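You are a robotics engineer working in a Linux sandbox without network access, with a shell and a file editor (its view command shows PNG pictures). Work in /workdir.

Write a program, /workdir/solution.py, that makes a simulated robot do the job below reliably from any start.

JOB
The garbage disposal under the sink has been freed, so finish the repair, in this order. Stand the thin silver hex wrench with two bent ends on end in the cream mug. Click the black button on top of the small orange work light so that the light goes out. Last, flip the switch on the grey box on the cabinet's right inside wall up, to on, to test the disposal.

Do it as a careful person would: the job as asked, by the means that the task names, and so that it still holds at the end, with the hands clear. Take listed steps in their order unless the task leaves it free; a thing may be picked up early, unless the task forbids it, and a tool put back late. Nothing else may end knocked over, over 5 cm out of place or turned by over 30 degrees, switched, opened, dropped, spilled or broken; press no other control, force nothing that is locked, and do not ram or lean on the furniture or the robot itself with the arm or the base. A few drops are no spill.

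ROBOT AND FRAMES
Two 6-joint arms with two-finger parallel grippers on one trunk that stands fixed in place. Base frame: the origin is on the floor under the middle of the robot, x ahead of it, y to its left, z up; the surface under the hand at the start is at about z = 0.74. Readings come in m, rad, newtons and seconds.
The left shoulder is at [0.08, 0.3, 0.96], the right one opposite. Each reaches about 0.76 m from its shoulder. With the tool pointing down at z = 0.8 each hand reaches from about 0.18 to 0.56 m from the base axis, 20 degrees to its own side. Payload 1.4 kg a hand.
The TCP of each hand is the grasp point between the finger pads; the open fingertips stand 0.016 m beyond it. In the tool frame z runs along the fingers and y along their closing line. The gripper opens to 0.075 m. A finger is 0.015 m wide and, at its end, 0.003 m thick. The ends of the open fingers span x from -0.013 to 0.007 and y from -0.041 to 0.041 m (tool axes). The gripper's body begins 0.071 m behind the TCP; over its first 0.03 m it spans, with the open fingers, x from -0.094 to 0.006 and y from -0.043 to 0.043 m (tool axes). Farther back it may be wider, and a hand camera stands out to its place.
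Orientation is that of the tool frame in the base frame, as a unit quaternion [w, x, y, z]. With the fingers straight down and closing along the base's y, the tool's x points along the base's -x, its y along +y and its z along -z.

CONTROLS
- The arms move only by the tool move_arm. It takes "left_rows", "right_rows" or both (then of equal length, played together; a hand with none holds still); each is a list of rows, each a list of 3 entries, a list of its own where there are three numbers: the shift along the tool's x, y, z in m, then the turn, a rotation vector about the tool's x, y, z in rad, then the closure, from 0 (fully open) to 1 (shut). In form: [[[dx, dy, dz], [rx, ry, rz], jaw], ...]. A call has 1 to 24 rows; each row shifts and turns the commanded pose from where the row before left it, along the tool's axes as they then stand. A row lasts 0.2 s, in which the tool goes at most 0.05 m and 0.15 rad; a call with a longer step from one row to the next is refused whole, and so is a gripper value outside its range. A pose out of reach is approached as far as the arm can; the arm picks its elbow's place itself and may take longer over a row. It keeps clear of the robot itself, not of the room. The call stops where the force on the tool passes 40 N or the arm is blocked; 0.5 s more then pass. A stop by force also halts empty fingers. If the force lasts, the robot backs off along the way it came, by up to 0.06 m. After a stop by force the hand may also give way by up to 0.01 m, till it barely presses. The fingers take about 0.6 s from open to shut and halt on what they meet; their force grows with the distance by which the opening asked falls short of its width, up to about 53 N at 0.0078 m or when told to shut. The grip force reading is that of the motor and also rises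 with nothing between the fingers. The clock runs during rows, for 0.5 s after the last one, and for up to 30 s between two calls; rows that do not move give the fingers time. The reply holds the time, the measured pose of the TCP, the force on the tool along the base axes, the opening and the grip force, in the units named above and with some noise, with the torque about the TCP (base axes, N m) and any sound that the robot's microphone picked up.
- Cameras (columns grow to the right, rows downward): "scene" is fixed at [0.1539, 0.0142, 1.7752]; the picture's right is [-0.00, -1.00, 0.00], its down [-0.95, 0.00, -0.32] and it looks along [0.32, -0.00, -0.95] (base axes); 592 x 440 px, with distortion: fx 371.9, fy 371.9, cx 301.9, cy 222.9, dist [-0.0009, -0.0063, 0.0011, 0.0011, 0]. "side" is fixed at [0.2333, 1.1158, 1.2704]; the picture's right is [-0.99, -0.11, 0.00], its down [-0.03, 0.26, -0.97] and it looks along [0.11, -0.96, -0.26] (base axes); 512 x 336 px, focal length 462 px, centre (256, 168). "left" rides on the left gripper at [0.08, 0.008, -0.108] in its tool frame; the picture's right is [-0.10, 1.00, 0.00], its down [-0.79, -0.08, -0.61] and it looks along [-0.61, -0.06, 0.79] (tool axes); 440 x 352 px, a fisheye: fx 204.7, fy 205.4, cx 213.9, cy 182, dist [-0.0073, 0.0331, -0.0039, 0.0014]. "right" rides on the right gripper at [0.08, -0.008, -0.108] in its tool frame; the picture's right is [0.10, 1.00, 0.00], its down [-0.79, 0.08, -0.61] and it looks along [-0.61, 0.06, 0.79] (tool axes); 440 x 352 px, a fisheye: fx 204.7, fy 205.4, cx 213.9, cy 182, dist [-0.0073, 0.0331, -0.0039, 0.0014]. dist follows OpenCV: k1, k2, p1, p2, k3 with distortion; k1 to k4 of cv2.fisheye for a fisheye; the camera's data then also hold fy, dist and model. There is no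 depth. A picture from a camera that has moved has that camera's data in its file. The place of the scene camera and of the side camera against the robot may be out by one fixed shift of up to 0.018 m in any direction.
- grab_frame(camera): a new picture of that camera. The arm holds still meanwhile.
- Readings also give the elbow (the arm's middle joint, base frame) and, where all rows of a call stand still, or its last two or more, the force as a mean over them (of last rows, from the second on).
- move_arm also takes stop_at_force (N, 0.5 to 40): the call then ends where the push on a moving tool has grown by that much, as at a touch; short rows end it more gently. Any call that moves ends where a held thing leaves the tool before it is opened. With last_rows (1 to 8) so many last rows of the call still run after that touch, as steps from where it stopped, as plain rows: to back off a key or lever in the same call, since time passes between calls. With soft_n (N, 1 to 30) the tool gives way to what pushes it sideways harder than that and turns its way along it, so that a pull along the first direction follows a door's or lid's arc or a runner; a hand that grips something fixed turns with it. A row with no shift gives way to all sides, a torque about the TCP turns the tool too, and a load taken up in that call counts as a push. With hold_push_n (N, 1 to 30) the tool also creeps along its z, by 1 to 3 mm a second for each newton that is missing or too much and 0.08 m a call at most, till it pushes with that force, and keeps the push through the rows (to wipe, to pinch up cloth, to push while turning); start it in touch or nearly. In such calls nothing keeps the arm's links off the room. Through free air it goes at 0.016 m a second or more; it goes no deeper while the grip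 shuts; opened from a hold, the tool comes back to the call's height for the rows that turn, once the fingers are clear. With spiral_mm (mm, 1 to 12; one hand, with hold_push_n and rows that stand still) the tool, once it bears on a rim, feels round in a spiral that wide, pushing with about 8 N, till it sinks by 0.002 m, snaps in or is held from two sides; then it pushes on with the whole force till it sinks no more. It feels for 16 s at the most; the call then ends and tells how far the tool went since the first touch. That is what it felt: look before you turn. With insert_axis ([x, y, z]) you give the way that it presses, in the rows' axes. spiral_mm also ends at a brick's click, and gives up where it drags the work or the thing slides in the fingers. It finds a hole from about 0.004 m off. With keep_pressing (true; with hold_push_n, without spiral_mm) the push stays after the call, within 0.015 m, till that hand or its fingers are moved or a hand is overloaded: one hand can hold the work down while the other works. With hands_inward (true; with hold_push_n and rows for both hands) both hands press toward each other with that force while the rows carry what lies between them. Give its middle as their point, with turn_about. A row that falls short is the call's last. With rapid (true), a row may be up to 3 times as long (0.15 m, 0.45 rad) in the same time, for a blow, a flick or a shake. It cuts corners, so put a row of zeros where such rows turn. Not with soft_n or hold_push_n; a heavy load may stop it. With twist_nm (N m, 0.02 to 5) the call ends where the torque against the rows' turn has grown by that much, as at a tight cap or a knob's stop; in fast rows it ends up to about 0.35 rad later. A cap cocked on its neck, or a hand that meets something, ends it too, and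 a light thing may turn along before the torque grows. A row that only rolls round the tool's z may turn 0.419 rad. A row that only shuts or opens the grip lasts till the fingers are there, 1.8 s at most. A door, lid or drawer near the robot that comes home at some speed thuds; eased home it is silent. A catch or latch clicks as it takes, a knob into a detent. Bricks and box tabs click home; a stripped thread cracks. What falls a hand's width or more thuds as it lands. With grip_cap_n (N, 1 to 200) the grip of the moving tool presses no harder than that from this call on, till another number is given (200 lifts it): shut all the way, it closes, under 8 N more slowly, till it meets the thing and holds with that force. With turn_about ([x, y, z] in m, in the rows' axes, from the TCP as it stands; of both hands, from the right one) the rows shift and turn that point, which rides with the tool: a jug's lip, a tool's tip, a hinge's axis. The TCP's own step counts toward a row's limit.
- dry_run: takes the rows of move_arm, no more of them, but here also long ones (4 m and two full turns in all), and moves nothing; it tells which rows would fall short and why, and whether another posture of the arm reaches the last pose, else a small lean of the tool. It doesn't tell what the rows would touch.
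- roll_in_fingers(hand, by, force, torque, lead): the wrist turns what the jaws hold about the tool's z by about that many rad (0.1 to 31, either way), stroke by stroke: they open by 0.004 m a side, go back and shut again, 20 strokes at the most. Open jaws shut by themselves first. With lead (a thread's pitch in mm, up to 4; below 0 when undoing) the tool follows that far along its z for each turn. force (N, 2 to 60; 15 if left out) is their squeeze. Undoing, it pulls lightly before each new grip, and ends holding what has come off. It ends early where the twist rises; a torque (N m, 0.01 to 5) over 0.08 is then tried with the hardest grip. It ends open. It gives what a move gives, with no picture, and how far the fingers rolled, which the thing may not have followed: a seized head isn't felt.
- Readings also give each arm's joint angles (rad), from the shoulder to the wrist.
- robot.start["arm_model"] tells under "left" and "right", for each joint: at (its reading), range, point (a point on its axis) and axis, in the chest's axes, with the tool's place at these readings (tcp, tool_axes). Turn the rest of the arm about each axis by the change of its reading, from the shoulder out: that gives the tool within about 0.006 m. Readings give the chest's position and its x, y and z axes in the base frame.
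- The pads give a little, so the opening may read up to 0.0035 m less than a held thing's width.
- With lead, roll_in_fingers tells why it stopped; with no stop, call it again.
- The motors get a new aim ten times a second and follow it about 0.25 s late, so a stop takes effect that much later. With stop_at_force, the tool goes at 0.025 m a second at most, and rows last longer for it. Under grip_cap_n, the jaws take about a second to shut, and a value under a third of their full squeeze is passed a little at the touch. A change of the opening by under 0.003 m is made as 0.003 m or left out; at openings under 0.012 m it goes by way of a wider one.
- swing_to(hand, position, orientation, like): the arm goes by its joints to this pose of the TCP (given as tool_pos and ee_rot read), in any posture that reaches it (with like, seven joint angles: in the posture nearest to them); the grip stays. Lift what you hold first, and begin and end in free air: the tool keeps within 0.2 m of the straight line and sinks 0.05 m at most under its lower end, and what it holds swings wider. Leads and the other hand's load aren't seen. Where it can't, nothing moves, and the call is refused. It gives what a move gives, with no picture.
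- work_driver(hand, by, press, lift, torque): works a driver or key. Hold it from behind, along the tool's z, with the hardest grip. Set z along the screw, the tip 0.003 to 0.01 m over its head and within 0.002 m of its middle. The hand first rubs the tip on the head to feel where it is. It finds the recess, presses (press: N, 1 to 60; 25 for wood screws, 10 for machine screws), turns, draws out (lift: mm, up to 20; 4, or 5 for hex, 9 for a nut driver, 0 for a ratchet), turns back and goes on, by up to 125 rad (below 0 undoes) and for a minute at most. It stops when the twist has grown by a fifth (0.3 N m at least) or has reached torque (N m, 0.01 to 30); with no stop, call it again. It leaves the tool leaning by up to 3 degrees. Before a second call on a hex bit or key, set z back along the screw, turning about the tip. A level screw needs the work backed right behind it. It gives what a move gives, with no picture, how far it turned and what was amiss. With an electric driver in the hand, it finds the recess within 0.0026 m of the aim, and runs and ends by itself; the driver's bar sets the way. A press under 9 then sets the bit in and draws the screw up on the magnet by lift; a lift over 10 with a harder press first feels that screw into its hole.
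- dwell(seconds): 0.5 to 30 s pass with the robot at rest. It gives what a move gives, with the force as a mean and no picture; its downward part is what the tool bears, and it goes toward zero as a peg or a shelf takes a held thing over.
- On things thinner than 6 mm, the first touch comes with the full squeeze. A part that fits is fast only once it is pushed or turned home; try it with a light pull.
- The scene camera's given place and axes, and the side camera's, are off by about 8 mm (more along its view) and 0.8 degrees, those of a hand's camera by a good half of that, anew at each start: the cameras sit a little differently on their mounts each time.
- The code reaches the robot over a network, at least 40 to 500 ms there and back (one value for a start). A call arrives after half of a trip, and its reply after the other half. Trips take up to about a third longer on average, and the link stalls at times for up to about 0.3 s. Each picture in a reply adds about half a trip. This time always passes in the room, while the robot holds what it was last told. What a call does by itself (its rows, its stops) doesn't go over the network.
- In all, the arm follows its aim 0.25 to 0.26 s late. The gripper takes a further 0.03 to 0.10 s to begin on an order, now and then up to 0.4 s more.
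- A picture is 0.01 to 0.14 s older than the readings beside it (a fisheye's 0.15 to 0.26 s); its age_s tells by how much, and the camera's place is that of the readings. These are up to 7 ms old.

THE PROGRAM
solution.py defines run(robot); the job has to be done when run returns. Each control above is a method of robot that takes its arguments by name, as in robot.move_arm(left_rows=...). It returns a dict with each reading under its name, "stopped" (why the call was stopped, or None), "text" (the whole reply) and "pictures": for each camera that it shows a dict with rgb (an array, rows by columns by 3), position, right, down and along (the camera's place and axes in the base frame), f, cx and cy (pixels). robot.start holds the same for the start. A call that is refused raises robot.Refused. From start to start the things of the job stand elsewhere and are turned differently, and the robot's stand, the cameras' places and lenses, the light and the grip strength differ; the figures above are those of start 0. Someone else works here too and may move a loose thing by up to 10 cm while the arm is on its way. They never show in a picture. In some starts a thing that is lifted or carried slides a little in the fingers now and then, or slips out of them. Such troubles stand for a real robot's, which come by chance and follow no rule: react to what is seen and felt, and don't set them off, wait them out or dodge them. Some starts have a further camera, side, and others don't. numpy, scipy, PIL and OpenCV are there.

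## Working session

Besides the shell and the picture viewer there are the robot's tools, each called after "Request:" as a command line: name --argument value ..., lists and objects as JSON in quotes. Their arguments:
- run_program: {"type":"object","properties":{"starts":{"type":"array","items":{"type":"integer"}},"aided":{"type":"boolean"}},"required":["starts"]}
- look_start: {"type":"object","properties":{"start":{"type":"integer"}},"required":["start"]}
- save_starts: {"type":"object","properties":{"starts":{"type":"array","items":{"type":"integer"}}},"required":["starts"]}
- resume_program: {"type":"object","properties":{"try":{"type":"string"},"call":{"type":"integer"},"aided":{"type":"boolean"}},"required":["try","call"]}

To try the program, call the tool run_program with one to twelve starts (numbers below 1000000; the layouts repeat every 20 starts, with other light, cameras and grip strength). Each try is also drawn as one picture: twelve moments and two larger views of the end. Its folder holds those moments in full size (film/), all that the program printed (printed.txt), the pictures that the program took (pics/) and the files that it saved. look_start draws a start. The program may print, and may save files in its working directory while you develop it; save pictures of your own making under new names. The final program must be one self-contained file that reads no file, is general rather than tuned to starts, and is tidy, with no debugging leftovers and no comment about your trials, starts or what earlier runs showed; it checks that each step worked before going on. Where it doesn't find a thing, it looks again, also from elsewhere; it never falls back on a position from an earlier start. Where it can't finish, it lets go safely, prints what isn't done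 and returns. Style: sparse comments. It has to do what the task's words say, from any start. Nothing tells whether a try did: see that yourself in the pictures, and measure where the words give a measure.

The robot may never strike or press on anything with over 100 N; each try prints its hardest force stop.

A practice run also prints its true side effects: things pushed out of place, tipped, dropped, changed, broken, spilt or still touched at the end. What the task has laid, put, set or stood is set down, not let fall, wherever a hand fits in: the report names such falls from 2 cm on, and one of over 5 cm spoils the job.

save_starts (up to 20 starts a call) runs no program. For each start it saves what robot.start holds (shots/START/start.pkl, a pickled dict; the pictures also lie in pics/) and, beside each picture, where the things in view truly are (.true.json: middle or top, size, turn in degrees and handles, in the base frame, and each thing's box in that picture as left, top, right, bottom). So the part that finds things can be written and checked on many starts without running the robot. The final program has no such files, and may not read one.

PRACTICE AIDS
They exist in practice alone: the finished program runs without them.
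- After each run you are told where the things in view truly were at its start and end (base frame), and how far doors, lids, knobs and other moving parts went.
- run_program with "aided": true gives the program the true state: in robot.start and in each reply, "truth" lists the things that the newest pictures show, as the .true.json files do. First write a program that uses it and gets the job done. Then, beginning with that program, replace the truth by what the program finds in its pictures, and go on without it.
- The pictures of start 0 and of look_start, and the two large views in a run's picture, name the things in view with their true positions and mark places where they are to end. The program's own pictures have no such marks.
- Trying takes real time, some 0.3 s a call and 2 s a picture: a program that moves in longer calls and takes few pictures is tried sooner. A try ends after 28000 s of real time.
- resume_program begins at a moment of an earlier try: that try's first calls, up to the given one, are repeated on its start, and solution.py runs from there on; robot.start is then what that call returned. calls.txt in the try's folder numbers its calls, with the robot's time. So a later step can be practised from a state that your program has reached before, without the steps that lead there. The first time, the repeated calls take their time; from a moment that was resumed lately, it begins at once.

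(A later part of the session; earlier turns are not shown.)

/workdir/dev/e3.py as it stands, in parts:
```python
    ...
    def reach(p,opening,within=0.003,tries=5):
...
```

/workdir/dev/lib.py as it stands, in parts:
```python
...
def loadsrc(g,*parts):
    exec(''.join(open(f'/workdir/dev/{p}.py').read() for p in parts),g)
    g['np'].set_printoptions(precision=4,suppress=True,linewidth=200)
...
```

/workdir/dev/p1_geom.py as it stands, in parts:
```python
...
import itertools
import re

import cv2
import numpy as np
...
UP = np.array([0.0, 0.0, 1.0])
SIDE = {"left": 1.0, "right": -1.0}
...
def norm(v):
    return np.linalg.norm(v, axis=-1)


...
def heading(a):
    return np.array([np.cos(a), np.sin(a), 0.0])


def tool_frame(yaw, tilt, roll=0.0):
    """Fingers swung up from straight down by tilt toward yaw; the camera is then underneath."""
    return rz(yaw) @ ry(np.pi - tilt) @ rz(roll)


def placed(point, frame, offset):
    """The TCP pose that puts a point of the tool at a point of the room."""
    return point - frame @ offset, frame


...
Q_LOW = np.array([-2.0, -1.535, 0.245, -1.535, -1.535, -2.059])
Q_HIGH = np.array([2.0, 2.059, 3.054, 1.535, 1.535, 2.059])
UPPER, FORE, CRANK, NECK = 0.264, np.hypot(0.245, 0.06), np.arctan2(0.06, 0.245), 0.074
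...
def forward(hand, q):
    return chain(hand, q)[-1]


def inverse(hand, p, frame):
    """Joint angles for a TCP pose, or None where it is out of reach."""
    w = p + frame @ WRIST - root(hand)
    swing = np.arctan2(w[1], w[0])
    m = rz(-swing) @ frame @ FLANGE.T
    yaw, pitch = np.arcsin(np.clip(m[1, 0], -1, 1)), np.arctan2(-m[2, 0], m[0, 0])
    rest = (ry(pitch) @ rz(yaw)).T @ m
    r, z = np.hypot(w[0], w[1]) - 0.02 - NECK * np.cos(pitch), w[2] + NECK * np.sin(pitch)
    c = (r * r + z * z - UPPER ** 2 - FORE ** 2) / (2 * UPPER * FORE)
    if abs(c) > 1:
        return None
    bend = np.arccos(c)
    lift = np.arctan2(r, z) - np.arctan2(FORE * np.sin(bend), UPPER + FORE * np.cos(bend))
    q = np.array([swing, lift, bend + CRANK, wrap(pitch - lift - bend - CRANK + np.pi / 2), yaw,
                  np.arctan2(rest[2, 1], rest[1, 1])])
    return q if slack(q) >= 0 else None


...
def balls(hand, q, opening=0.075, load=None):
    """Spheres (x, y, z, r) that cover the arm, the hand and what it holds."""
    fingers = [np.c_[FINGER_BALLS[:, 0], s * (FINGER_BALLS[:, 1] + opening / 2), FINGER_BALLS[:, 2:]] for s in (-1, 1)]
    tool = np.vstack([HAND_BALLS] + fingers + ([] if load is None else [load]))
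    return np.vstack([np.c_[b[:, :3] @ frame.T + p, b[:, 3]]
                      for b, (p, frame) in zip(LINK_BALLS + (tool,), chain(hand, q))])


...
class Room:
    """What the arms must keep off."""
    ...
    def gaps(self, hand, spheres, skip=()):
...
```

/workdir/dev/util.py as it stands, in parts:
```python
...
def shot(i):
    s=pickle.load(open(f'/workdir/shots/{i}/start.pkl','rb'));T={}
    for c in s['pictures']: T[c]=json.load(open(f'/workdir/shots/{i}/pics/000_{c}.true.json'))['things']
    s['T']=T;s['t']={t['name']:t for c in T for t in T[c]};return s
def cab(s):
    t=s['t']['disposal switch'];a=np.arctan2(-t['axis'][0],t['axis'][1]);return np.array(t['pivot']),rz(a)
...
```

```bash
cd /workdir/dev && cat aidlib.py aided1.py e3.py lib.py cam.py
```

```text
import pickle
np.set_printoptions(precision=4,suppress=True,linewidth=200)
def rest_pose(hand):
    return np.array([0.30, 0.40*SIDE[hand], 1.03]), tool_frame(-0.0*SIDE[hand], 0.6)
class Job:
    def __init__(self, robot):
        self.robot=robot; self.last=dict(robot.start); self.room=Room(); self.T={}; self.log=[]
        self.arms={h:Arm(self,h) for h in SIDE}; self.note(robot.start,'start')
    def note(self,r,tag):
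        tr=r.get('truth',[])
        if isinstance(tr,dict): tr=tr.get('things',[])
        for t in tr: self.T[t['name']]=t
    def call(self,name,**kw):
        r=getattr(self.robot,name)(**kw); self.last.update(r); self.note(r,name)
        if r['stopped']: print('   stop',r["stopped"][:90])
        for l in r['text'].split('\n'):
            if 'sound' in l or 'heard' in l or 'short' in l: print('   ',l[:200])
        return r
    def look(self,cam,tag):
        r=self.call('grab_frame',camera=cam)
        self.log.append(dict(tag=tag,cam=cam,pic=r['pictures'][cam],truth=r.get('truth'),T=dict(self.T),last={k:v for k,v in self.last.items() if k.startswith(('left','right','clock'))}))
    def show(self,tag,arm,off=TIP):
        print(tag,self.last['clock'],'at',arm.point(off),'cmd',arm.p+arm.frame@off,'F',arm.reading('wrist_force'),'open',arm.opening())
def run(robot):
    job=Job(robot)
    try: work(job)
    finally: pickle.dump(job.log,open('log.pkl','wb'))
def work(job):

import pickle
np.set_printoptions(precision=4,suppress=True,linewidth=200)
def rest_pose(hand):
    return np.array([0.30, 0.40*SIDE[hand], 1.03]), tool_frame(-0.0*SIDE[hand], 0.6)
class Job:
    def __init__(self, robot):
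        self.robot=robot; self.last=dict(robot.start); self.room=Room(); self.T={}; self.log=[]
        self.arms={h:Arm(self,h) for h in SIDE}; self.note(robot.start,'start')
    def note(self,r,tag):
        tr=r.get('truth',[])
        if isinstance(tr,dict): tr=tr.get('things',[])
        for t in tr: self.T[t['name']]=t
    def call(self,name,**kw):
        r=getattr(self.robot,name)(**kw); self.last.update(r); self.note(r,name)
        if r['stopped']: print('   stop',r['stopped'][:150])
        for l in r['text'].split('\n'):
            if 'sound' in l or 'heard' in l or 'short' in l: print('   ',l[:200])
        return r
    def look(self,cam,tag):
        r=self.call('grab_frame',camera=cam)
        self.log.append(dict(tag=tag,cam=cam,pic=r['pictures'][cam],truth=r.get('truth'),T=dict(self.T),last={k:v for k,v in self.last.items() if k.startswith(('left','right','clock'))}))
    def show(self,tag,arm,off=TIP):
        print(tag,self.last['clock'],'at',arm.point(off),'cmd',arm.p+arm.frame@off,'F',arm.reading('wrist_force'),'open',arm.opening())
def run(robot):
    job=Job(robot)
    try: work(job)
    finally: pickle.dump(job.log,open('log.pkl','wb'))
def work(job):
    T=job.T;room=job.room
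    t=T['disposal switch'];room.cabinet=np.array(t['pivot']),rz(np.arctan2(-t['axis'][0],t['axis'][1]))
    m=T['mug'];mug=np.array(m['centre'])-0.019*heading(np.radians(m['yaw']))
    room.posts={'mug':(mug,0.04,MUG_TOP),'handle':(mug+0.058*heading(np.radians(m['yaw'])),0.022,MUG_TOP-0.008),'light':(np.array(T['work light']['centre']),0.038,BUTTON_TOP),'bowl':(np.array(T['scrap bowl']['centre']),0.076,0.808)}
    for h,a in job.arms.items():
        a.shift(0.05*UP);a.travel(rest_pose(h));job.show('rest',a)
    for c in ('scene','left','right'): job.look(c,'rest')
    w=T['offset hex wrench']
    o=pick_options(room,np.array(w['centre']),np.radians(w['yaw']+2),mug)
    if o:
        _,h,yaw,tilt=o[0];a=job.arms[h];print(o[0])
        pose=pick_pose(np.array(w['centre']),yaw,tilt)
        a.travel(lifted(pose,0.1));job.look(h,'pick100')
        w=T['offset hex wrench'];pose=pick_pose(np.array(w['centre']),yaw,tilt);g=pose[0]+pose[1]@PINCH
        a.play([lifted(pose,HOVER)]);a.aim(g+HOVER*UP,PINCH);job.show('hover',a,PINCH);job.look(h,'pick40')
        a.play([(a.p-0.025*UP,a.frame)],0.03,0.012);a.aim(g+0.015*UP,PINCH);job.look(h,'pick15')
        for k in range(6):
            a.shift(-0.004*UP);job.show('down',a,PINCH)
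        job.look(h,'pick0')
        a.grip(0);job.show('shut',a,PINCH);job.look(h,'gripped')
        a.shift(0.06*UP,pace=0.012);job.show('lifted',a,PINCH);job.look(h,'lifted');job.look('side','lifted');print(T['offset hex wrench'])
        shaft=held_shaft(tilt);reach=SHAFT+ROD-GRIP_IN
        _,sy,st=best_stand(room,h,mug,shaft,reach);print('stand',sy,st)
        end=PINCH+reach*shaft;pose=stand_pose(mug,sy,st,end)
        load=np.array([np.r_[PINCH+shaft*d,0.012] for d in (0.03,0.06,reach)])
        a.shift(0.06*UP,pace=0.02)
        a.travel(lifted(pose,RAISE),load=load,pace=0.02);job.look(h,'over');job.look('scene','over');job.look('side','over')
        m=T['mug'];mug=np.array(m['centre'])-0.019*heading(np.radians(m['yaw']));g=np.r_[mug[:2],MUG_FLOOR+ROD]
        a.aim(g+0.105*UP,end);job.look(h,'over2');print(T['offset hex wrench'])
        a.shift(-0.05*UP,pace=0.012);a.aim(g+0.055*UP,end);job.look(h,'half')
        a.shift(-0.045*UP,pace=0.012);job.show('in',a,end)
        for k in range(3):
            a.shift(-0.004*UP);job.show('down',a,end)
        job.look(h,'in');job.look('side','in');print(T['offset hex wrench'])
        a.grip(0.025);job.look(h,'let');print(T['offset hex wrench'])
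        a.shift(-0.05*a.frame[:,2],pace=0.012);job.look(h,'out');print(T['offset hex wrench'])
        a.shift(0.06*UP);job.look(h,'out2');a.travel(rest_pose(h),0.075);job.look('scene','stood');print(T['offset hex wrench'])
    b=np.array(T['work light button']['handles'][0])
    _,h,F=press_options(room,b)[0];a=job.arms[h]
    a.travel(placed(b+0.08*UP,F,TIP));job.look(h,'button80')
    b=np.array(T['work light button']['handles'][0])
    a.aim(b+0.04*UP,TIP);job.look(h,'button40');a.grip(0);job.look(h,'button40shut');a.aim(b+0.015*UP,TIP);job.look(h,'button15');job.look('scene','button15')
    for k in range(9):
        a.shift(-0.004*UP);job.show('press',a)
    job.look(h,'pressed');print(T['work light button'])
    a.shift(0.06*UP);a.aim(b+0.04*UP,TIP);job.look(h,'button40after');a.travel(rest_pose(h),0.075);job.look('scene','dark')
    f=flip_options(room);pv,ax=room.cabinet
    if f: _,h,F,*_=f[0]
    else:
        h='left';d=pv-root(h);F=tool_frame(np.arctan2(d[1],d[0]),np.pi/2+0.26)
    a=job.arms[h];u=pv+ax@UNDER
    a.travel(placed(u-0.18*F[:,2]*[1,1,0],F,TIP));job.look(h,'sw180')
    a.travel(placed(u-0.11*F[:,2]*[1,1,0],F,TIP));job.look(h,'sw110');a.grip(0);job.look(h,'sw110shut')
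    a.play([placed(u-0.06*F[:,2]*[1,1,0],F,TIP)],pace=0.012);job.show('sw',a);job.look(h,'sw60')
    a.aim(u-0.035*F[:,2]*[1,1,0],TIP);job.show('sw',a);job.look(h,'sw35')
    a.shift(0.03*F[:,2]*[1,1,0],pace=0.006);a.aim(u,TIP,tries=3);job.show('sw',a);print(a.joints());job.look(h,'sw0');job.look('side','sw0')
    for k in range(10):
        a.shift(0.01*UP);job.show('lift',a)
        if a.point(TIP)[2]>pv[2]+0.005: break
    job.look(h,'swup');job.look('side','swup');print(T['disposal switch'])
    a.play([placed(u-0.06*F[:,2]*[1,1,0],F,TIP)],pace=0.012);job.look(h,'sw60after')
    a.play([placed(u-0.11*F[:,2]*[1,1,0],F,TIP)],pace=0.012);job.look(h,'sw110after')
    a.travel(rest_pose(h));job.look('scene','end')
    T=job.T;room=job.room;st=job.robot.start
    t=T['disposal switch'];pv,ax=room.cabinet=np.array(t['pivot']),rz(np.arctan2(-t['axis'][0],t['axis'][1]))
    inward=np.arctan2(ax[1,0],ax[0,0])
    RIDGE=np.array([-0.010,0,0.007]);CORNER=np.array([-0.0204,0,-0.0131])
    opts=[]
    for hand,yaw,rise in itertools.product(SIDE,np.radians(np.arange(-40,13,4)),np.radians([12,16,20,25])):
        F=tool_frame(inward+yaw,np.pi/2+rise)
        for short in (0,0.002,0.004,0.006,0.008):
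            qs=[inverse(hand,*placed(pv+ax@(CORNER+d)-short*F[:,2],F,RIDGE)) for d in([0,0,-0.003],[-0.004,0,0.012],[-0.06,0,0])]
            if all(q is not None for q in qs):
                gap=min(np.delete(room.gaps(hand,balls(hand,q,0.0)),[-8,-4]).min() for q in qs)
                opts.append((min(gap,0.02)/0.02+0.5*min(qs[0][2]-CRANK,0.4)/0.4+rise-0.6*abs(yaw+0.2)-200*short,hand,F,np.degrees([yaw,rise]),gap,short));break
    _,h,F,ang,gap,short=max(opts,key=lambda o:o[0]);print(h,ang,gap,short)
    a=job.arms[h];eye=HandEye(st['pictures'][h],*a.pose());print('eye',eye.learn(st['pictures'][h],0.075),eye.error)
    a.shift(0.08*UP);a.travel(rest_pose(h))
    fw=F[:,2]*[1,1,0];fw/=norm(fw)
    P,A=pv,ax
    def under(back,down=0.004): return P+A@(CORNER-down*UP)-back*fw
    def see(tag,doubt):
        nonlocal P,A
        job.look(h,tag);v=eye.view(job.log[-1]['pic'],a.opening());P,A,val=fit_switch(v,P,A,doubt)
        print(tag,'off',((P-pv)@ax*1000).round(1),round(val,2),'ridge',(((v.tool[0]+v.tool[1]@RIDGE-P)@A-CORNER)*1000).round(1))
    a.travel(placed(under(0.16),F,RIDGE),0.04);see('sw160',0.04)
    a.travel(placed(under(0.10),F,RIDGE))
    qc=None
    def sync():
        nonlocal qc
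        x,y,z,w=Rotation.from_matrix(F).as_quat();p=placed(under(0.08),F,RIDGE)[0]
        job.call('swing_to',hand=h,position=p.tolist(),orientation=[w,x,y,z]);a.p,a.frame=p,F
        qc=inverse(h,a.p,a.frame)
    def go(q1,opening=None,step=0.02):
        nonlocal qc
        q1=np.clip(q1,Q_LOW,Q_HIGH);n=int(np.abs(q1-qc).max()/step)+1
        s=a.play([forward(h,qc+(q1-qc)*t) for t in np.arange(1,n+1)/n],opening,pace=0.045);qc=q1
        if s: qc=a.joints()
        return s
    def ik(p):
        while True:
            q=inverse(h,*placed(p,F,RIDGE))
            if q is not None: return q
            p=p-0.0003*fw
    def reach(p,opening,within=0.003,tries=5):
        qd=ik(p)
        for k in range(tries):
            e=qd-a.joints()
            if k>0:
                d=p-a.point(RIDGE)
                if norm(d)<within: break
                J=jacobian(h,a.joints(),RIDGE);e=0.6*e
            go(qc+e,opening)
        if within<0.002: print('   err',((p-a.point(RIDGE))@ax*1000).round(1),k,'bend',round(a.joints()[2]-CRANK,2))
        return qd
    for Fm in (15,21):
        sync();reach(under(0.05),0.035,0.005);see('sw50',0.015);reach(under(0.022),0.035,0.002);see('sw22',0.008)
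        a.grip(0.0);qd=reach(under(0),0.0,0.0015);see('sw0',0.005);job.look('side','sw0')
        J=jacobian(h,qd,RIDGE);p0=a.point(RIDGE);out=-A[:,0];n=int(np.ceil(Fm/2.5))
        s=a.play([forward(h,np.clip(qc+J.T@((UP+0.25*out)*Fm*k/n)/STIFFNESS,Q_LOW,Q_HIGH)) for k in range(1,n+1)],pace=0.049)
        print('push',Fm,'moved',((a.point(RIDGE)-p0)@ax*1000).round(1),'lever',T['disposal switch']['now']);job.look('side','swup')
        here=a.point(RIDGE);Fh=a.pose()[1];a.play([placed(here,Fh,RIDGE)],pace=0.045);a.play([placed(here-0.06*fw,Fh,RIDGE)],0.035,pace=0.008)
        a.play([placed(under(0.08),F,RIDGE)]);job.look(h,'after');print('RESULT',T['disposal switch']['now'])
        if T['disposal switch']['now']>20: break
import pickle,json,sys,time,glob,os
from util import shot,cab,save,tile,truecam
from cam import Cam
def loadsrc(g,*parts):
    exec(''.join(open(f'/workdir/dev/{p}.py').read() for p in parts),g)
    g['np'].set_printoptions(precision=4,suppress=True,linewidth=200)
def load(run): return pickle.load(open(f'/workdir/runs/{run}/log.pkl','rb'))
import numpy as np,cv2
def draw(view,sets,sc=3,crop=None,g=0.7):
    im=cv2.resize(np.uint8(255*(view.rgb/255.)**g),None,fx=sc,fy=sc,interpolation=cv2.INTER_CUBIC)
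    for pts,col in sets:
        for u in view.pix(np.reshape(pts,(-1,3))): cv2.circle(im,tuple(np.int32(np.clip(((u+0.5)*sc-0.5)*16,-1e6,1e6)).tolist()),12,col,-1,cv2.LINE_AA,4)
    if crop is not None:
        (x,y),h=np.int32(crop[0]),crop[1];im=np.pad(im,((h*sc,h*sc),(h*sc,h*sc),(0,0)))
        x=int(np.clip(x,0,view.rgb.shape[1]));y=int(np.clip(y,0,view.rgb.shape[0]));im=im[y*sc:(y+2*h)*sc,x*sc:(x+2*h)*sc]
    return np.ascontiguousarray(im)
def eyeof(g,s,h):
    w,x,y,z=s[h+'_ee_rot'];F=g['Rotation'].from_quat([x,y,z,w]).as_matrix()
    e=g['HandEye'](s['pictures'][h],np.array(s[h+'_tool_pos']),F);e.value=e.learn(s['pictures'][h],0.075);return e
def rect(view,o,ex,ey,n,m,step):
    a,b=np.meshgrid((np.arange(n)-(n-1)/2)*step,(np.arange(m)-(m-1)/2)*step)
    uv=view.pix(np.array(o)+a[...,None]*np.array(ex)+b[...,None]*np.array(ey)).astype(np.float32)
    return cv2.remap(view.rgb,uv[...,0],uv[...,1],cv2.INTER_CUBIC)
import numpy as np, cv2
class Cam:
    def __init__(s,d):
        s.rgb=d.get('rgb');s.p=np.array(d['position'],float)
        u,_,v=np.linalg.svd(np.array([d['right'],d['down'],d['along']],float).T);s.R=u@v
        s.f=np.array([d['f'],d.get('fy',d['f'])]);s.c=np.array([d['cx'],d['cy']])
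        s.model=d.get('model');s.k=np.array(d.get('dist',[0]*5),float)
    def pix(s,X):
        X=(np.asarray(X,float)-s.p)@s.R;x,y,z=X[...,0],X[...,1],X[...,2];k=s.k
        if s.model=='fisheye':
            r=np.hypot(x,y)+1e-12;t=np.arctan2(r,z);t2=np.minimum(t*t,2.5)
            g=t*(1+t2*(k[0]+t2*(k[1]+t2*(k[2]+t2*k[3]))))/r;a,b=x*g,y*g
        else:
            z=np.maximum(z,1e-3);x,y=x/z,y/z;r2=np.minimum(x*x+y*y,1.5);g=1+r2*(k[0]+r2*(k[1]+r2*k[4]))
            a=x*g+2*k[2]*x*y+k[3]*(r2+2*x*x);b=y*g+k[2]*(r2+2*y*y)+2*k[3]*x*y
        return np.stack([a,b],-1)*s.f+s.c
    def ray(s,uv):
        m=((np.asarray(uv,float).reshape(-1,1,2)-s.c)/s.f)
        if s.model=='fisheye':
            m=m[:,0];d=np.linalg.norm(m,axis=1)+1e-12;t=d.copy();k=s.k
            for _ in range(12): t2=t*t;t=0.5*t+0.5*d/(1+t2*(k[0]+t2*(k[1]+t2*(k[2]+t2*k[3]))))
            v=np.c_[m*(np.sin(t)/d)[:,None],np.cos(t)]
        else:
            v=np.c_[cv2.undistortPoints(m,np.eye(3),s.k)[:,0],np.ones(len(m))];v/=np.linalg.norm(v,axis=1)[:,None]
        return (v@s.R.T).reshape(np.shape(uv)[:-1]+(3,))
    def onz(s,uv,z):
        d=s.ray(uv);return s.p+d*((z-s.p[2])/d[...,2])[...,None]
```

```bash
cd /workdir/dev && cat util.py z5.py t_plan.py; ls ../runs; ls ../shots/0 ../shots/0/pics; cat ../shots/0/pics/*scene*.true.json | head -150
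```

```text
import pickle,json,glob,os
from kin import *;from cam import *
from scipy.optimize import least_squares
np.set_printoptions(precision=4,suppress=True,linewidth=200)
def shot(i):
    s=pickle.load(open(f'/workdir/shots/{i}/start.pkl','rb'));T={}
    for c in s['pictures']: T[c]=json.load(open(f'/workdir/shots/{i}/pics/000_{c}.true.json'))['things']
    s['T']=T;s['t']={t['name']:t for c in T for t in T[c]};return s
def cab(s):
    t=s['t']['disposal switch'];a=np.arctan2(-t['axis'][0],t['axis'][1]);return np.array(t['pivot']),rz(a)
def wire(im,cam,lo,hi,R,p,col,sc):
    import itertools
    C=np.array(list(itertools.product(*zip(lo,hi))))
    for i in range(8):
        for b in (1,2,4):
            if not i&b:
                P=np.linspace(C[i],C[i|b],30)@R.T+p
                ok=((P-cam.p)@cam.R[:,2])>0.02
                if ok.sum()>1: cv2.polylines(im,[np.int32(((cam.pix(P[ok])+0.5)*sc-0.5)*16)],False,col,1,cv2.LINE_AA,4)
def big(cam,sc,g=0.7): return cv2.resize(np.uint8(255*(cam.rgb/255.)**g),None,fx=sc,fy=sc,interpolation=cv2.INTER_CUBIC)
def save(n,im): cv2.imwrite('/workdir/pics/'+n+'.png',np.ascontiguousarray(im[...,::-1]))
def tile(ims,n):
    h=max(i.shape[0] for i in ims);w=max(i.shape[1] for i in ims);W=np.zeros((h*((len(ims)+n-1)//n),w*n,3),np.uint8)
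    for k,i in enumerate(ims): W[k//n*h:k//n*h+i.shape[0],k%n*w:k%n*w+i.shape[1]]=i
    return W
def truecam(s,c):
    cam=Cam(s['pictures'][c]);X=[];U=[];H,W=cam.rgb.shape[:2]
    for t in s['T'][c]:
        b=t.get('box',[0,0,0,0])
        if t['name'] in('radish end','carrot end','work light button','disposal switch','work light') and b[0]>0 and b[1]>0 and b[2]<W and b[3]<H:
            X.append(t['centre']);U.append([(b[0]+b[2])/2-0.5,(b[1]+b[3])/2-0.5])
    p0,R0=cam.p.copy(),cam.R.copy()
    def f(x):
        cam.p=p0+x[:3];cam.R=Ro.from_rotvec(x[3:]).as_matrix()@R0
        return np.r_[(cam.pix(np.array(X))-U).ravel()/0.6 if X else [],x[:3]/0.008,x[3:]/0.012]
    r=least_squares(f,np.zeros(6),loss='soft_l1');f(r.x);cam.err=r.x;return cam
def patch(cam,o,ex,ey,n,m,step):
    a,b=np.meshgrid((np.arange(n)-(n-1)/2)*step,(np.arange(m)-(m-1)/2)*step)
    uv=cam.pix(np.array(o)+a[...,None]*np.array(ex)+b[...,None]*np.array(ey)).astype(np.float32)
    return cv2.remap(cam.rgb,uv[...,0],uv[...,1],cv2.INTER_CUBIC)
from lib import *
loadsrc(globals(),'p1_geom','p2a_view')
ims=[]
for e in load(sys.argv[1]):
    v=View(e['pic']);pv=np.array(e['T']['disposal switch']['pivot'])
    if len(sys.argv)>2 and not re.search(sys.argv[2],e['tag']): continue
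    im=draw(v,[],*( (7,(v.pix(pv),28)) if e['cam']=='side' else (4,(v.pix(pv),49))),0.6);cv2.putText(im,e['tag'],(5,15),0,.5,(255,255,0));ims.append(im)
save('o',tile(ims,4))
import time
exec(open('p1_geom.py').read()+open('p3_plan.py').read())
from util import shot,cab
np.set_printoptions(precision=3,suppress=True,linewidth=200)
def mkroom(s):
    t=s['t'];room=Room();room.cabinet=cab(s)
    m=t['mug'];mug=np.array(m['centre'])-0.019*heading(np.radians(m['yaw']))
    room.posts={'mug':(mug,0.04,MUG_TOP),'handle':(mug+0.058*heading(np.radians(m['yaw'])),0.022,MUG_TOP-0.008),'light':(np.array(t['work light']['centre']),0.038,BUTTON_TOP),'bowl':(np.array(t['scrap bowl']['centre']),0.076,0.808)}
    return room,mug
if __name__=='__main__':
  for i in range(20):
    s=shot(i);room,mug=mkroom(s);w=s['t']['offset hex wrench'];t0=time.time()
    o=pick_options(room,np.array(w['centre']),np.radians(w['yaw']+2),mug)
    b=press_options(room,np.array(s['t']['work light button']['handles'][0]))
    f=flip_options(room)
    print(i,[(round(v,2),h,int(np.degrees(y)),round(np.degrees(t))) for v,h,y,t in o[:2]],'|',[(round(v,2),h,round(np.degrees(np.arccos(-F[2,2])))) for v,h,F in b[:1]],'|',[(x[1],round(x[3],3),round(x[4],2),x[5]) for x in f[:1]],round(time.time()-t0,1))
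002_start0
005_start0
005_start13
006_start15
007_start0
007_start13
007_start15
008_start0
008_start13
009_start13
010_start13
011_start0
011_start1
011_start10
011_start15
011_start16
011_start5
../shots/0:
pics
start.pkl

../shots/0/pics:
000_left.json
000_left.png
000_left.true.json
000_right.json
000_right.png
000_right.true.json
000_scene.json
000_scene.png
000_scene.true.json
000_side.json
000_side.png
000_side.true.json
{"time_s": 0.0, "things": [{"name": "offset hex wrench", "centre": [0.297, 0.125, 0.743], "size": [0.117, 0.056, 0.006], "yaw": -40.0, "tilt": 0, "foot_top_z": [0.74, 0.746], "box": [245, 263, 272, 308]}, {"name": "mug", "centre": [0.327, -0.141, 0.787], "size": [0.116, 0.078, 0.095], "yaw": 176.0, "tilt": 0, "foot_top_z": [0.74, 0.835], "handles": [[0.274, -0.137, 0.795]], "box": [342, 246, 376, 294]}, {"name": "work light button", "centre": [0.378, 0.25, 0.825], "handles": [[0.378, 0.25, 0.827]], "moves": "slides", "axis": [0.0, 0.0, -1.0], "now": -0.0, "shut_open": [0.0, 0.003], "box": [205, 246, 212, 253]}, {"name": "disposal switch", "centre": [0.717, -0.039, 1.034], "handles": [[0.711, -0.039, 1.031]], "moves": "turns", "axis": [0.0, 1.0, 0.0], "pivot": [0.73, -0.039, 1.04], "now": -25.0, "shut_open": [-25.0, 25.0], "box": [320, 83, 324, 94]}, {"name": "work light", "centre": [0.378, 0.25, 0.781], "size": [0.06, 0.05, 0.082], "yaw": -90.0, "tilt": 0, "foot_top_z": [0.74, 0.822], "box": [199, 244, 226, 265]}, {"name": "radish end", "centre": [0.495, -0.27, 0.751], "size": [0.025, 0.025, 0.021], "yaw": 25.0, "tilt": 0, "foot_top_z": [0.74, 0.761], "box": [392, 214, 401, 222]}, {"name": "radish end", "centre": [0.483, -0.225, 0.75], "size": [0.023, 0.023, 0.019], "yaw": -5.0, "tilt": 0, "foot_top_z": [0.74, 0.759], "box": [377, 218, 386, 225]},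 {"name": "water pump pliers", "centre": [0.493, 0.179, 0.748], "size": [0.243, 0.058, 0.017], "yaw": -82.0, "tilt": 1, "foot_top_z": [0.738, 0.757], "handles": [[0.485, 0.235, 0.747]], "box": [201, 202, 283, 232]}, {"name": "radish end", "centre": [0.495, -0.18, 0.751], "size": [0.02, 0.02, 0.021], "yaw": -35.0, "tilt": 0, "foot_top_z": [0.74, 0.761], "box": [363, 215, 369, 221]}, {"name": "adjustable spanner", "centre": [0.42, 0.48, 0.748], "size": [0.208, 0.056, 0.015], "yaw": -90.0, "tilt": 0, "foot_top_z": [0.74, 0.755], "handles": [[0.421, 0.517, 0.745]], "box": [133, 233, 173, 251]}, {"name": "tongs", "centre": [0.595, -0.276, 0.755], "size": [0.269, 0.045, 0.03], "yaw": -90.0, "tilt": 0, "foot_top_z": [0.74, 0.77], "handles": [[0.581, -0.244, 0.755]], "box": [348, 181, 418, 193]}, {"name": "flat screwdriver", "centre": [0.593, 0.21, 0.755], "size": [0.214, 0.034, 0.031], "yaw": -96.0, "tilt": 0, "foot_top_z": [0.74, 0.771], "handles": [[0.599, 0.27, 0.755]], "box": [197, 176, 270, 191]}, {"name": "right cabinet door", "centre": [0.607, -0.328, 1.047], "handles": [[0.636, -0.523, 1.035]], "moves": "turns", "axis": [0.0, 0.0, 1.0], "pivot": [0.63, -0.101, 0.74], "now": 177.0, "shut_open": [0.0, 178.0], "box": [339, 13, 607, 185]}, {"name": "scrubbing brush", "centre": [0.472, -0.54, 0.782], "size": [0.163, 0.063, 0.084], "yaw": -5.0, "tilt": 0, "foot_top_z": [0.74, 0.824], "handles": [[0.462, -0.539, 0.815]], "box": [494, 196, 509, 219]}, {"name": "carrot end", "centre": [0.513, -0.067, 0.755], "size": [0.023, 0.023, 0.014], "yaw": -90.0, "tilt": 0, "foot_top_z": [0.748, 0.762], "box": [323, 206, 331, 215]}, {"name": "scrap bowl", "centre": [0.513, -0.05, 0.774], "size": [0.15, 0.148, 0.068], "yaw": -90.0, "tilt": 0, "foot_top_z": [0.74, 0.808], "box": [295, 179, 349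, 230]}]}
```

View /workdir/start0/pics/000_scene.png

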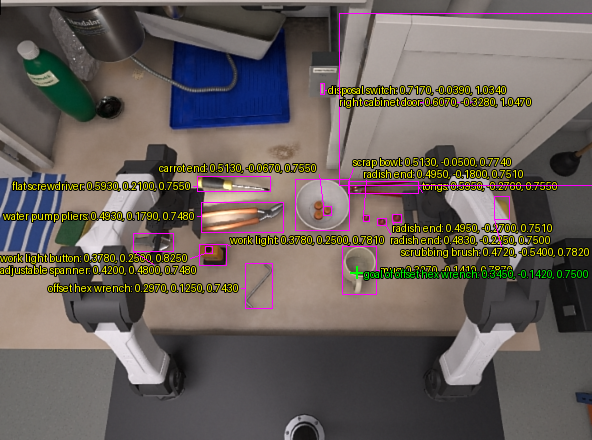

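```bash
cd /workdir/dev && export OMP_NUM_THREADS=1 OPENBLAS_NUM_THREADS=1 && python - <<'EOF'
import re
s=open('p1_geom.py').read()
s=s.replace('''def inverse(hand, p, frame):
    """Joint angles for a TCP pose, or None where it is out of reach."""''','''def inverse(hand, p, frame, least_bend=None):
    """Joint angles for a TCP pose, or None; with least_bend the arm stops short of a pose that is too far."""''')
s=s.replace('''    if abs(c) > 1:
        return None
    bend''','''    if least_bend is not None:
        c = min(c, np.cos(least_bend))
    if abs(c) > 1:
        return None
    bend''')
s=s.replace("import re\n","import re\nimport time\n")
open('p1_geom.py','w').write(s)
s=open('p3_plan.py').read()
s=s[:s.index('UNDER = ')]+'''# The lever's lower outer corner while it is off, about its pivot.
CORNER = np.array([-0.0204, 0.0, -0.0131])
LEAST_BEND = 0.27


class Flick:
    """A way to lift the lever: with the back of the shut fingers, or the outside of the upper open one."""

    def __init__(self, hand, inward, yaw, rise, roll):
        self.hand, self.frame = hand, tool_frame(inward + yaw, np.pi / 2 + rise, roll)
        self.ahead = heading(inward + yaw)
        self.opening = 0.072 if roll else 0.0
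        self.contact = np.array([0.0, -0.0405 * np.sign(roll), 0.008]) if roll else np.array([-0.010, 0.0, 0.007])
        self.style = rise - 0.6 * abs(yaw + 0.2) - (0.1 if roll else 0.2)

    def posture(self, cabinet, back, down=0.004):
        pivot, axes = cabinet
        point = pivot + axes @ CORNER - down * UP - back * self.ahead
        return inverse(self.hand, *placed(point, self.frame, self.contact), LEAST_BEND)

    def merit(self, room):
        postures = [self.posture(room.cabinet, back) for back in (0.0, 0.06)]
        if any(q is None for q in postures):
            return -np.inf
        p, frame = forward(self.hand, postures[0])
        short = norm(p + frame @ self.contact - room.cabinet[0] - room.cabinet[1] @ CORNER + 0.004 * UP)
        gap = min(np.delete(room.gaps(self.hand, balls(self.hand, q, self.opening)), [-8, -4]).min() for q in postures)
        free = min(np.delete(np.minimum(q - Q_LOW, Q_HIGH - q), 2).min() for q in postures)
        return (min(gap, 0.02) / 0.02 + 100 * min(gap - 0.006, 0) + min(postures[0][2] - CRANK, 0.5) + min(free, 0.4)
                - 150 * short + self.style)


def flick_options(room, hands):
    """Ways to lift the lever, best first."""
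    inward = np.arctan2(room.cabinet[1][1, 0], room.cabinet[1][0, 0])
    leans = [(rise, 0) for rise in (12, 16, 20, 25)] + [(rise, 90) for rise in (-8, -4, 0, 5)]
    options = [Flick(hand, inward, *np.radians([yaw, *lean]))
               for hand, yaw, lean in itertools.product(hands, range(-48, 13, 3), leans)]
    return sorted(options, key=lambda flick: -flick.merit(room))
'''
open('p3_plan.py','w').write(s)
EOF
cat > t_flick.py <<'EOF'
from lib import *
loadsrc(globals(),'p1_geom','p3_plan')
print(tool_frame(0,np.pi/2,np.pi/2))
for i in (0,1,2,4,5,6,7,10,13,16,17):
    s=shot(i);room=Room();room.cabinet=cab(s);t0=time.time();o=flick_options(room,SIDE);print(i,room.cabinet[0],round(time.time()-t0,1))
    for f in [o[0],next(x for x in o if x.opening!=o[0].opening)]:
        q=f.posture(room.cabinet,0)
        if q is None: continue
        p,F=forward(f.hand,q);pv,ax=room.cabinet
        print('    ',f.hand,f.opening,round(f.merit(room),2),'yaw',np.degrees(np.arctan2(*(f.ahead@ax)[1::-1])).round(),'rise',np.degrees(np.arcsin(F[2,2])).round(),'bend',round(q[2]-CRANK,2),'off',(((p+F@f.contact-pv)@ax-CORNER)*1000).round(1),'gap',np.delete(room.gaps(f.hand,balls(f.hand,q,f.opening)),[-8,-4]).min().round(3),q.round(2))
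EOF
python t_flick.py
```

```text
[[ 0. -0.  1.]
 [ 1.  0.  0.]
 [-0.  1.  0.]]
0 [ 0.73  -0.039  1.04 ] 0.5
     left 0.0 1.85 yaw -24.0 rise 16.0 bend 0.88 off [ 0. -0. -4.] gap 0.021 [-0.5   1.08  1.12 -0.91  0.08  0.02]
     left 0.072 1.54 yaw -45.0 rise 5.0 bend 0.91 off [ 0.  0. -4.] gap 0.021 [-0.46  0.95  1.15 -0.62 -0.32  1.54]
1 [0.827 0.206 1.04 ] 0.5
     left 0.0 1.72 yaw -42.0 rise 20.0 bend 0.49 off [-0.  0. -4.] gap 0.031 [-0.2   1.31  0.73 -0.83  0.24  0.09]
     left 0.072 1.44 yaw -48.0 rise 5.0 bend 0.44 off [-0.  0. -4.] gap 0.025 [-0.24  1.19  0.68 -0.39  0.19  1.59]
2 [ 0.78  -0.089  1.04 ] 0.5
     right 0.0 1.62 yaw -15.0 rise 16.0 bend 0.51 off [-0. -0. -4.] gap 0.014 [ 0.45  1.28  0.75 -0.82 -0.68 -0.23]
     right 0.072 0.96 yaw -33.0 rise 5.0 bend 0.41 off [ 0. -0. -4.] gap 0.008 [ 0.47  1.22  0.65 -0.48 -1.04  1.42]
4 [0.756 0.276 1.04 ] 0.6
     left 0.0 1.78 yaw -24.0 rise 12.0 bend 1.12 off [-0. -0. -4.] gap 0.021 [-0.19  0.93  1.36 -0.97  0.55  0.13]
     left 0.072 1.54 yaw -45.0 rise 5.0 bend 1.21 off [ 0.  0. -4.] gap 0.021 [-0.16  0.79  1.45 -0.75  0.16  1.59]
5 [0.83  0.061 1.04 ] 0.5
     left 0.0 0.32 yaw -18.0 rise 12.0 bend 0.27 off [-7.8  2.5 -4.7] gap 0.019 [-0.31  1.35  0.51 -0.5  -0.01 -0.  ]
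     left 0.072 0.28 yaw -36.0 rise 5.0 bend 0.27 off [-5.8  1.7 -5. ] gap 0.016 [-0.29  1.28  0.51 -0.31 -0.34  1.54]
6 [ 0.73  -0.089  1.04 ] 0.5
     left 0.0 1.9 yaw -24.0 rise 20.0 bend 0.58 off [-0.  0. -4.] gap 0.021 [-0.58  1.27  0.82 -0.87  0.15  0.05]
     left 0.072 1.54 yaw -45.0 rise 5.0 bend 0.67 off [ 0. -0. -4.] gap 0.021 [-0.54  1.08  0.91 -0.5  -0.25  1.55]
7 [ 0.78  -0.039  1.04 ] 0.5
     left 0.0 1.63 yaw -24.0 rise 16.0 bend 0.28 off [-0.  0. -4.] gap 0.021 [-0.46  1.38  0.52 -0.61  0.04  0.01]
     left 0.072 1.38 yaw -45.0 rise 5.0 bend 0.34 off [ 0.  0. -4.] gap 0.021 [-0.42  1.24  0.58 -0.35 -0.36  1.54]
10 [ 0.771 -0.402  1.04 ] 0.5
     right 0.0 1.17 yaw -9.0 rise 12.0 bend 0.36 off [-0. -0. -4.] gap 0.009 [ 0.09  1.33  0.6  -0.76 -1.   -0.34]
     right 0.072 -0.5 yaw -24.0 rise 5.0 bend 0.33 off [-0.  0. -4.] gap -0.002 [ 0.1   1.28  0.57 -0.61 -1.29  1.26]
13 [ 0.83  -0.139  1.04 ] 0.6
     right 0.0 0.94 yaw -6.0 rise 12.0 bend 0.28 off [-0. -0. -4.] gap 0.006 [ 0.3   1.35  0.52 -0.53 -0.4  -0.09]
     right 0.072 -0.45 yaw -24.0 rise 5.0 bend 0.27 off [-2.6 -0.9 -4.4] gap 0.0 [ 0.33  1.28  0.51 -0.34 -0.74  1.49]
16 [ 0.771 -0.473  1.04 ] 0.5
     right 0.0 1.27 yaw -9.0 rise 16.0 bend 0.39 off [ 0.  0. -4.] gap 0.009 [-0.03  1.35  0.63 -0.84 -0.87 -0.34]
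     right 0.072 -0.3 yaw -24.0 rise 5.0 bend 0.42 off [ 0. -0. -4.] gap -0.002 [-0.02  1.23  0.66 -0.54 -1.18  1.36]
17 [0.78  0.011 1.04 ] 0.6
     left 0.0 1.9 yaw -24.0 rise 20.0 bend 0.6 off [-0.  0. -4.] gap 0.021 [-0.38  1.26  0.84 -0.88 -0.03 -0.01]
     left 0.072 1.54 yaw -45.0 rise 5.0 bend 0.64 off [ 0.  0. -4.] gap 0.021 [-0.34  1.09  0.88 -0.5  -0.44  1.53]
```

```bash
cd /workdir/dev && export OMP_NUM_THREADS=1 OPENBLAS_NUM_THREADS=1 && sed -i 's/\[0.0, -0.0405 \* np.sign(roll), 0.008\]/[0.0, 0.0405 * np.sign(roll), 0.008]/; s/\[(rise, 90) for rise in (-8, -4, 0, 5)\]/[(rise, roll) for rise in (-8, -4, 0, 5) for roll in (90, -90)]/' p3_plan.py && python t_flick.py | grep -v "left 0.0 \|right 0.0 "
```

```text
[[ 0. -0.  1.]
 [ 1.  0.  0.]
 [-0.  1.  0.]]
0 [ 0.73  -0.039  1.04 ] 0.9
     left 0.072 1.82 yaw -18.0 rise 5.0 bend 0.91 off [ 0. -0. -4.] gap 0.022 [-0.45  1.13  1.15 -0.79  0.14 -1.56]
1 [0.827 0.206 1.04 ] 0.5
     left 0.072 1.76 yaw -21.0 rise 5.0 bend 0.47 off [ 0.  0. -4.] gap 0.027 [-0.23  1.34  0.71 -0.59  0.65 -1.5 ]
2 [ 0.78  -0.089  1.04 ] 0.5
     right 0.072 1.33 yaw -9.0 rise -4.0 bend 0.31 off [-0.  0. -4.] gap 0.016 [ 0.49  1.34  0.55 -0.23 -0.64 -1.52]
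4 [0.756 0.276 1.04 ] 0.4
     left 0.072 1.82 yaw -18.0 rise 5.0 bend 1.23 off [-0.  0. -4.] gap 0.022 [-0.15  0.97  1.47 -0.98  0.62 -1.51]
5 [0.83  0.061 1.04 ] 0.6
     left 0.072 1.09 yaw -9.0 rise -4.0 bend 0.27 off [-1.8  0.5 -4.1] gap 0.018 [-0.28  1.36  0.51 -0.23  0.12 -1.58]
6 [ 0.73  -0.089  1.04 ] 0.7
     left 0.072 1.82 yaw -18.0 rise 5.0 bend 0.67 off [ 0. -0. -4.] gap 0.022 [-0.53  1.24  0.91 -0.67  0.22 -1.55]
7 [ 0.78  -0.039  1.04 ] 0.5
     left 0.072 1.69 yaw -15.0 rise -0.0 bend 0.43 off [-0.  0. -4.] gap 0.021 [-0.43  1.32  0.67 -0.41  0.17 -1.57]
10 [ 0.771 -0.402  1.04 ] 0.4
     right 0.072 0.18 yaw 0.0 rise -4.0 bend 0.27 off [-2.1 -2.6 -4.3] gap 0.006 [ 0.11  1.36  0.51 -0.18 -0.9  -1.48]
13 [ 0.83  -0.139  1.04 ] 0.6
     right 0.072 0.09 yaw 0.0 rise -4.0 bend 0.27 off [-4.4 -1.6 -4.4] gap 0.008 [ 0.34  1.36  0.51 -0.23 -0.34 -1.55]
16 [ 0.771 -0.473  1.04 ] 0.7
     right 0.072 0.46 yaw 0.0 rise -8.0 bend 0.27 off [-0.9 -0.9 -4.1] gap 0.007 [-0.    1.32  0.51 -0.06 -0.77 -1.43]
17 [0.78  0.011 1.04 ] 0.8
     left 0.072 1.82 yaw -18.0 rise 5.0 bend 0.63 off [ 0. -0. -4.] gap 0.022 [-0.34  1.26  0.87 -0.65  0.02 -1.57]
```

```bash
cd /workdir/dev && export OMP_NUM_THREADS=1 OPENBLAS_NUM_THREADS=1 && sed -i 's/\[(rise, roll) for rise in (-8, -4, 0, 5) for roll in (90, -90)\]/[(rise, roll) for rise in (-8, -4, 0, 5) for roll in (60, 75, 90)]/; s/\[0.0, 0.0405 \* np.sign(roll), 0.008\]/[0.0, 0.0405, 0.008]/' p3_plan.py && sed -i 's/for i in (0,1,2,4,5,6,7,10,13,16,17)/for i in (5,7,13)/' t_flick.py && python t_flick.py
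```

```text
[[ 0. -0.  1.]
 [ 1.  0.  0.]
 [-0.  1.  0.]]
5 [0.83  0.061 1.04 ] 0.6
     left 0.072 0.79 yaw -39.0 rise -0.0 bend 0.27 off [-0.9  0.3 -4.1] gap 0.013 [-0.29  1.37  0.51 -0.31 -0.4   1.31]
     left 0.0 0.32 yaw -18.0 rise 12.0 bend 0.27 off [-7.8  2.5 -4.7] gap 0.019 [-0.31  1.35  0.51 -0.5  -0.01 -0.  ]
7 [ 0.78  -0.039  1.04 ] 0.6
     left 0.0 1.63 yaw -24.0 rise 16.0 bend 0.28 off [-0.  0. -4.] gap 0.021 [-0.46  1.38  0.52 -0.61  0.04  0.01]
     left 0.072 1.37 yaw -45.0 rise 0.0 bend 0.42 off [ 0. -0. -4.] gap 0.022 [-0.43  1.32  0.66 -0.41 -0.36  1.57]
13 [ 0.83  -0.139  1.04 ] 0.6
     right 0.0 0.94 yaw -6.0 rise 12.0 bend 0.28 off [-0. -0. -4.] gap 0.006 [ 0.3   1.35  0.52 -0.53 -0.4  -0.09]
     right 0.072 -0.2 yaw -27.0 rise -0.0 bend 0.27 off [-3.2 -1.1 -4.1] gap 0.003 [ 0.34  1.4   0.51 -0.33 -0.81  1.57]
```

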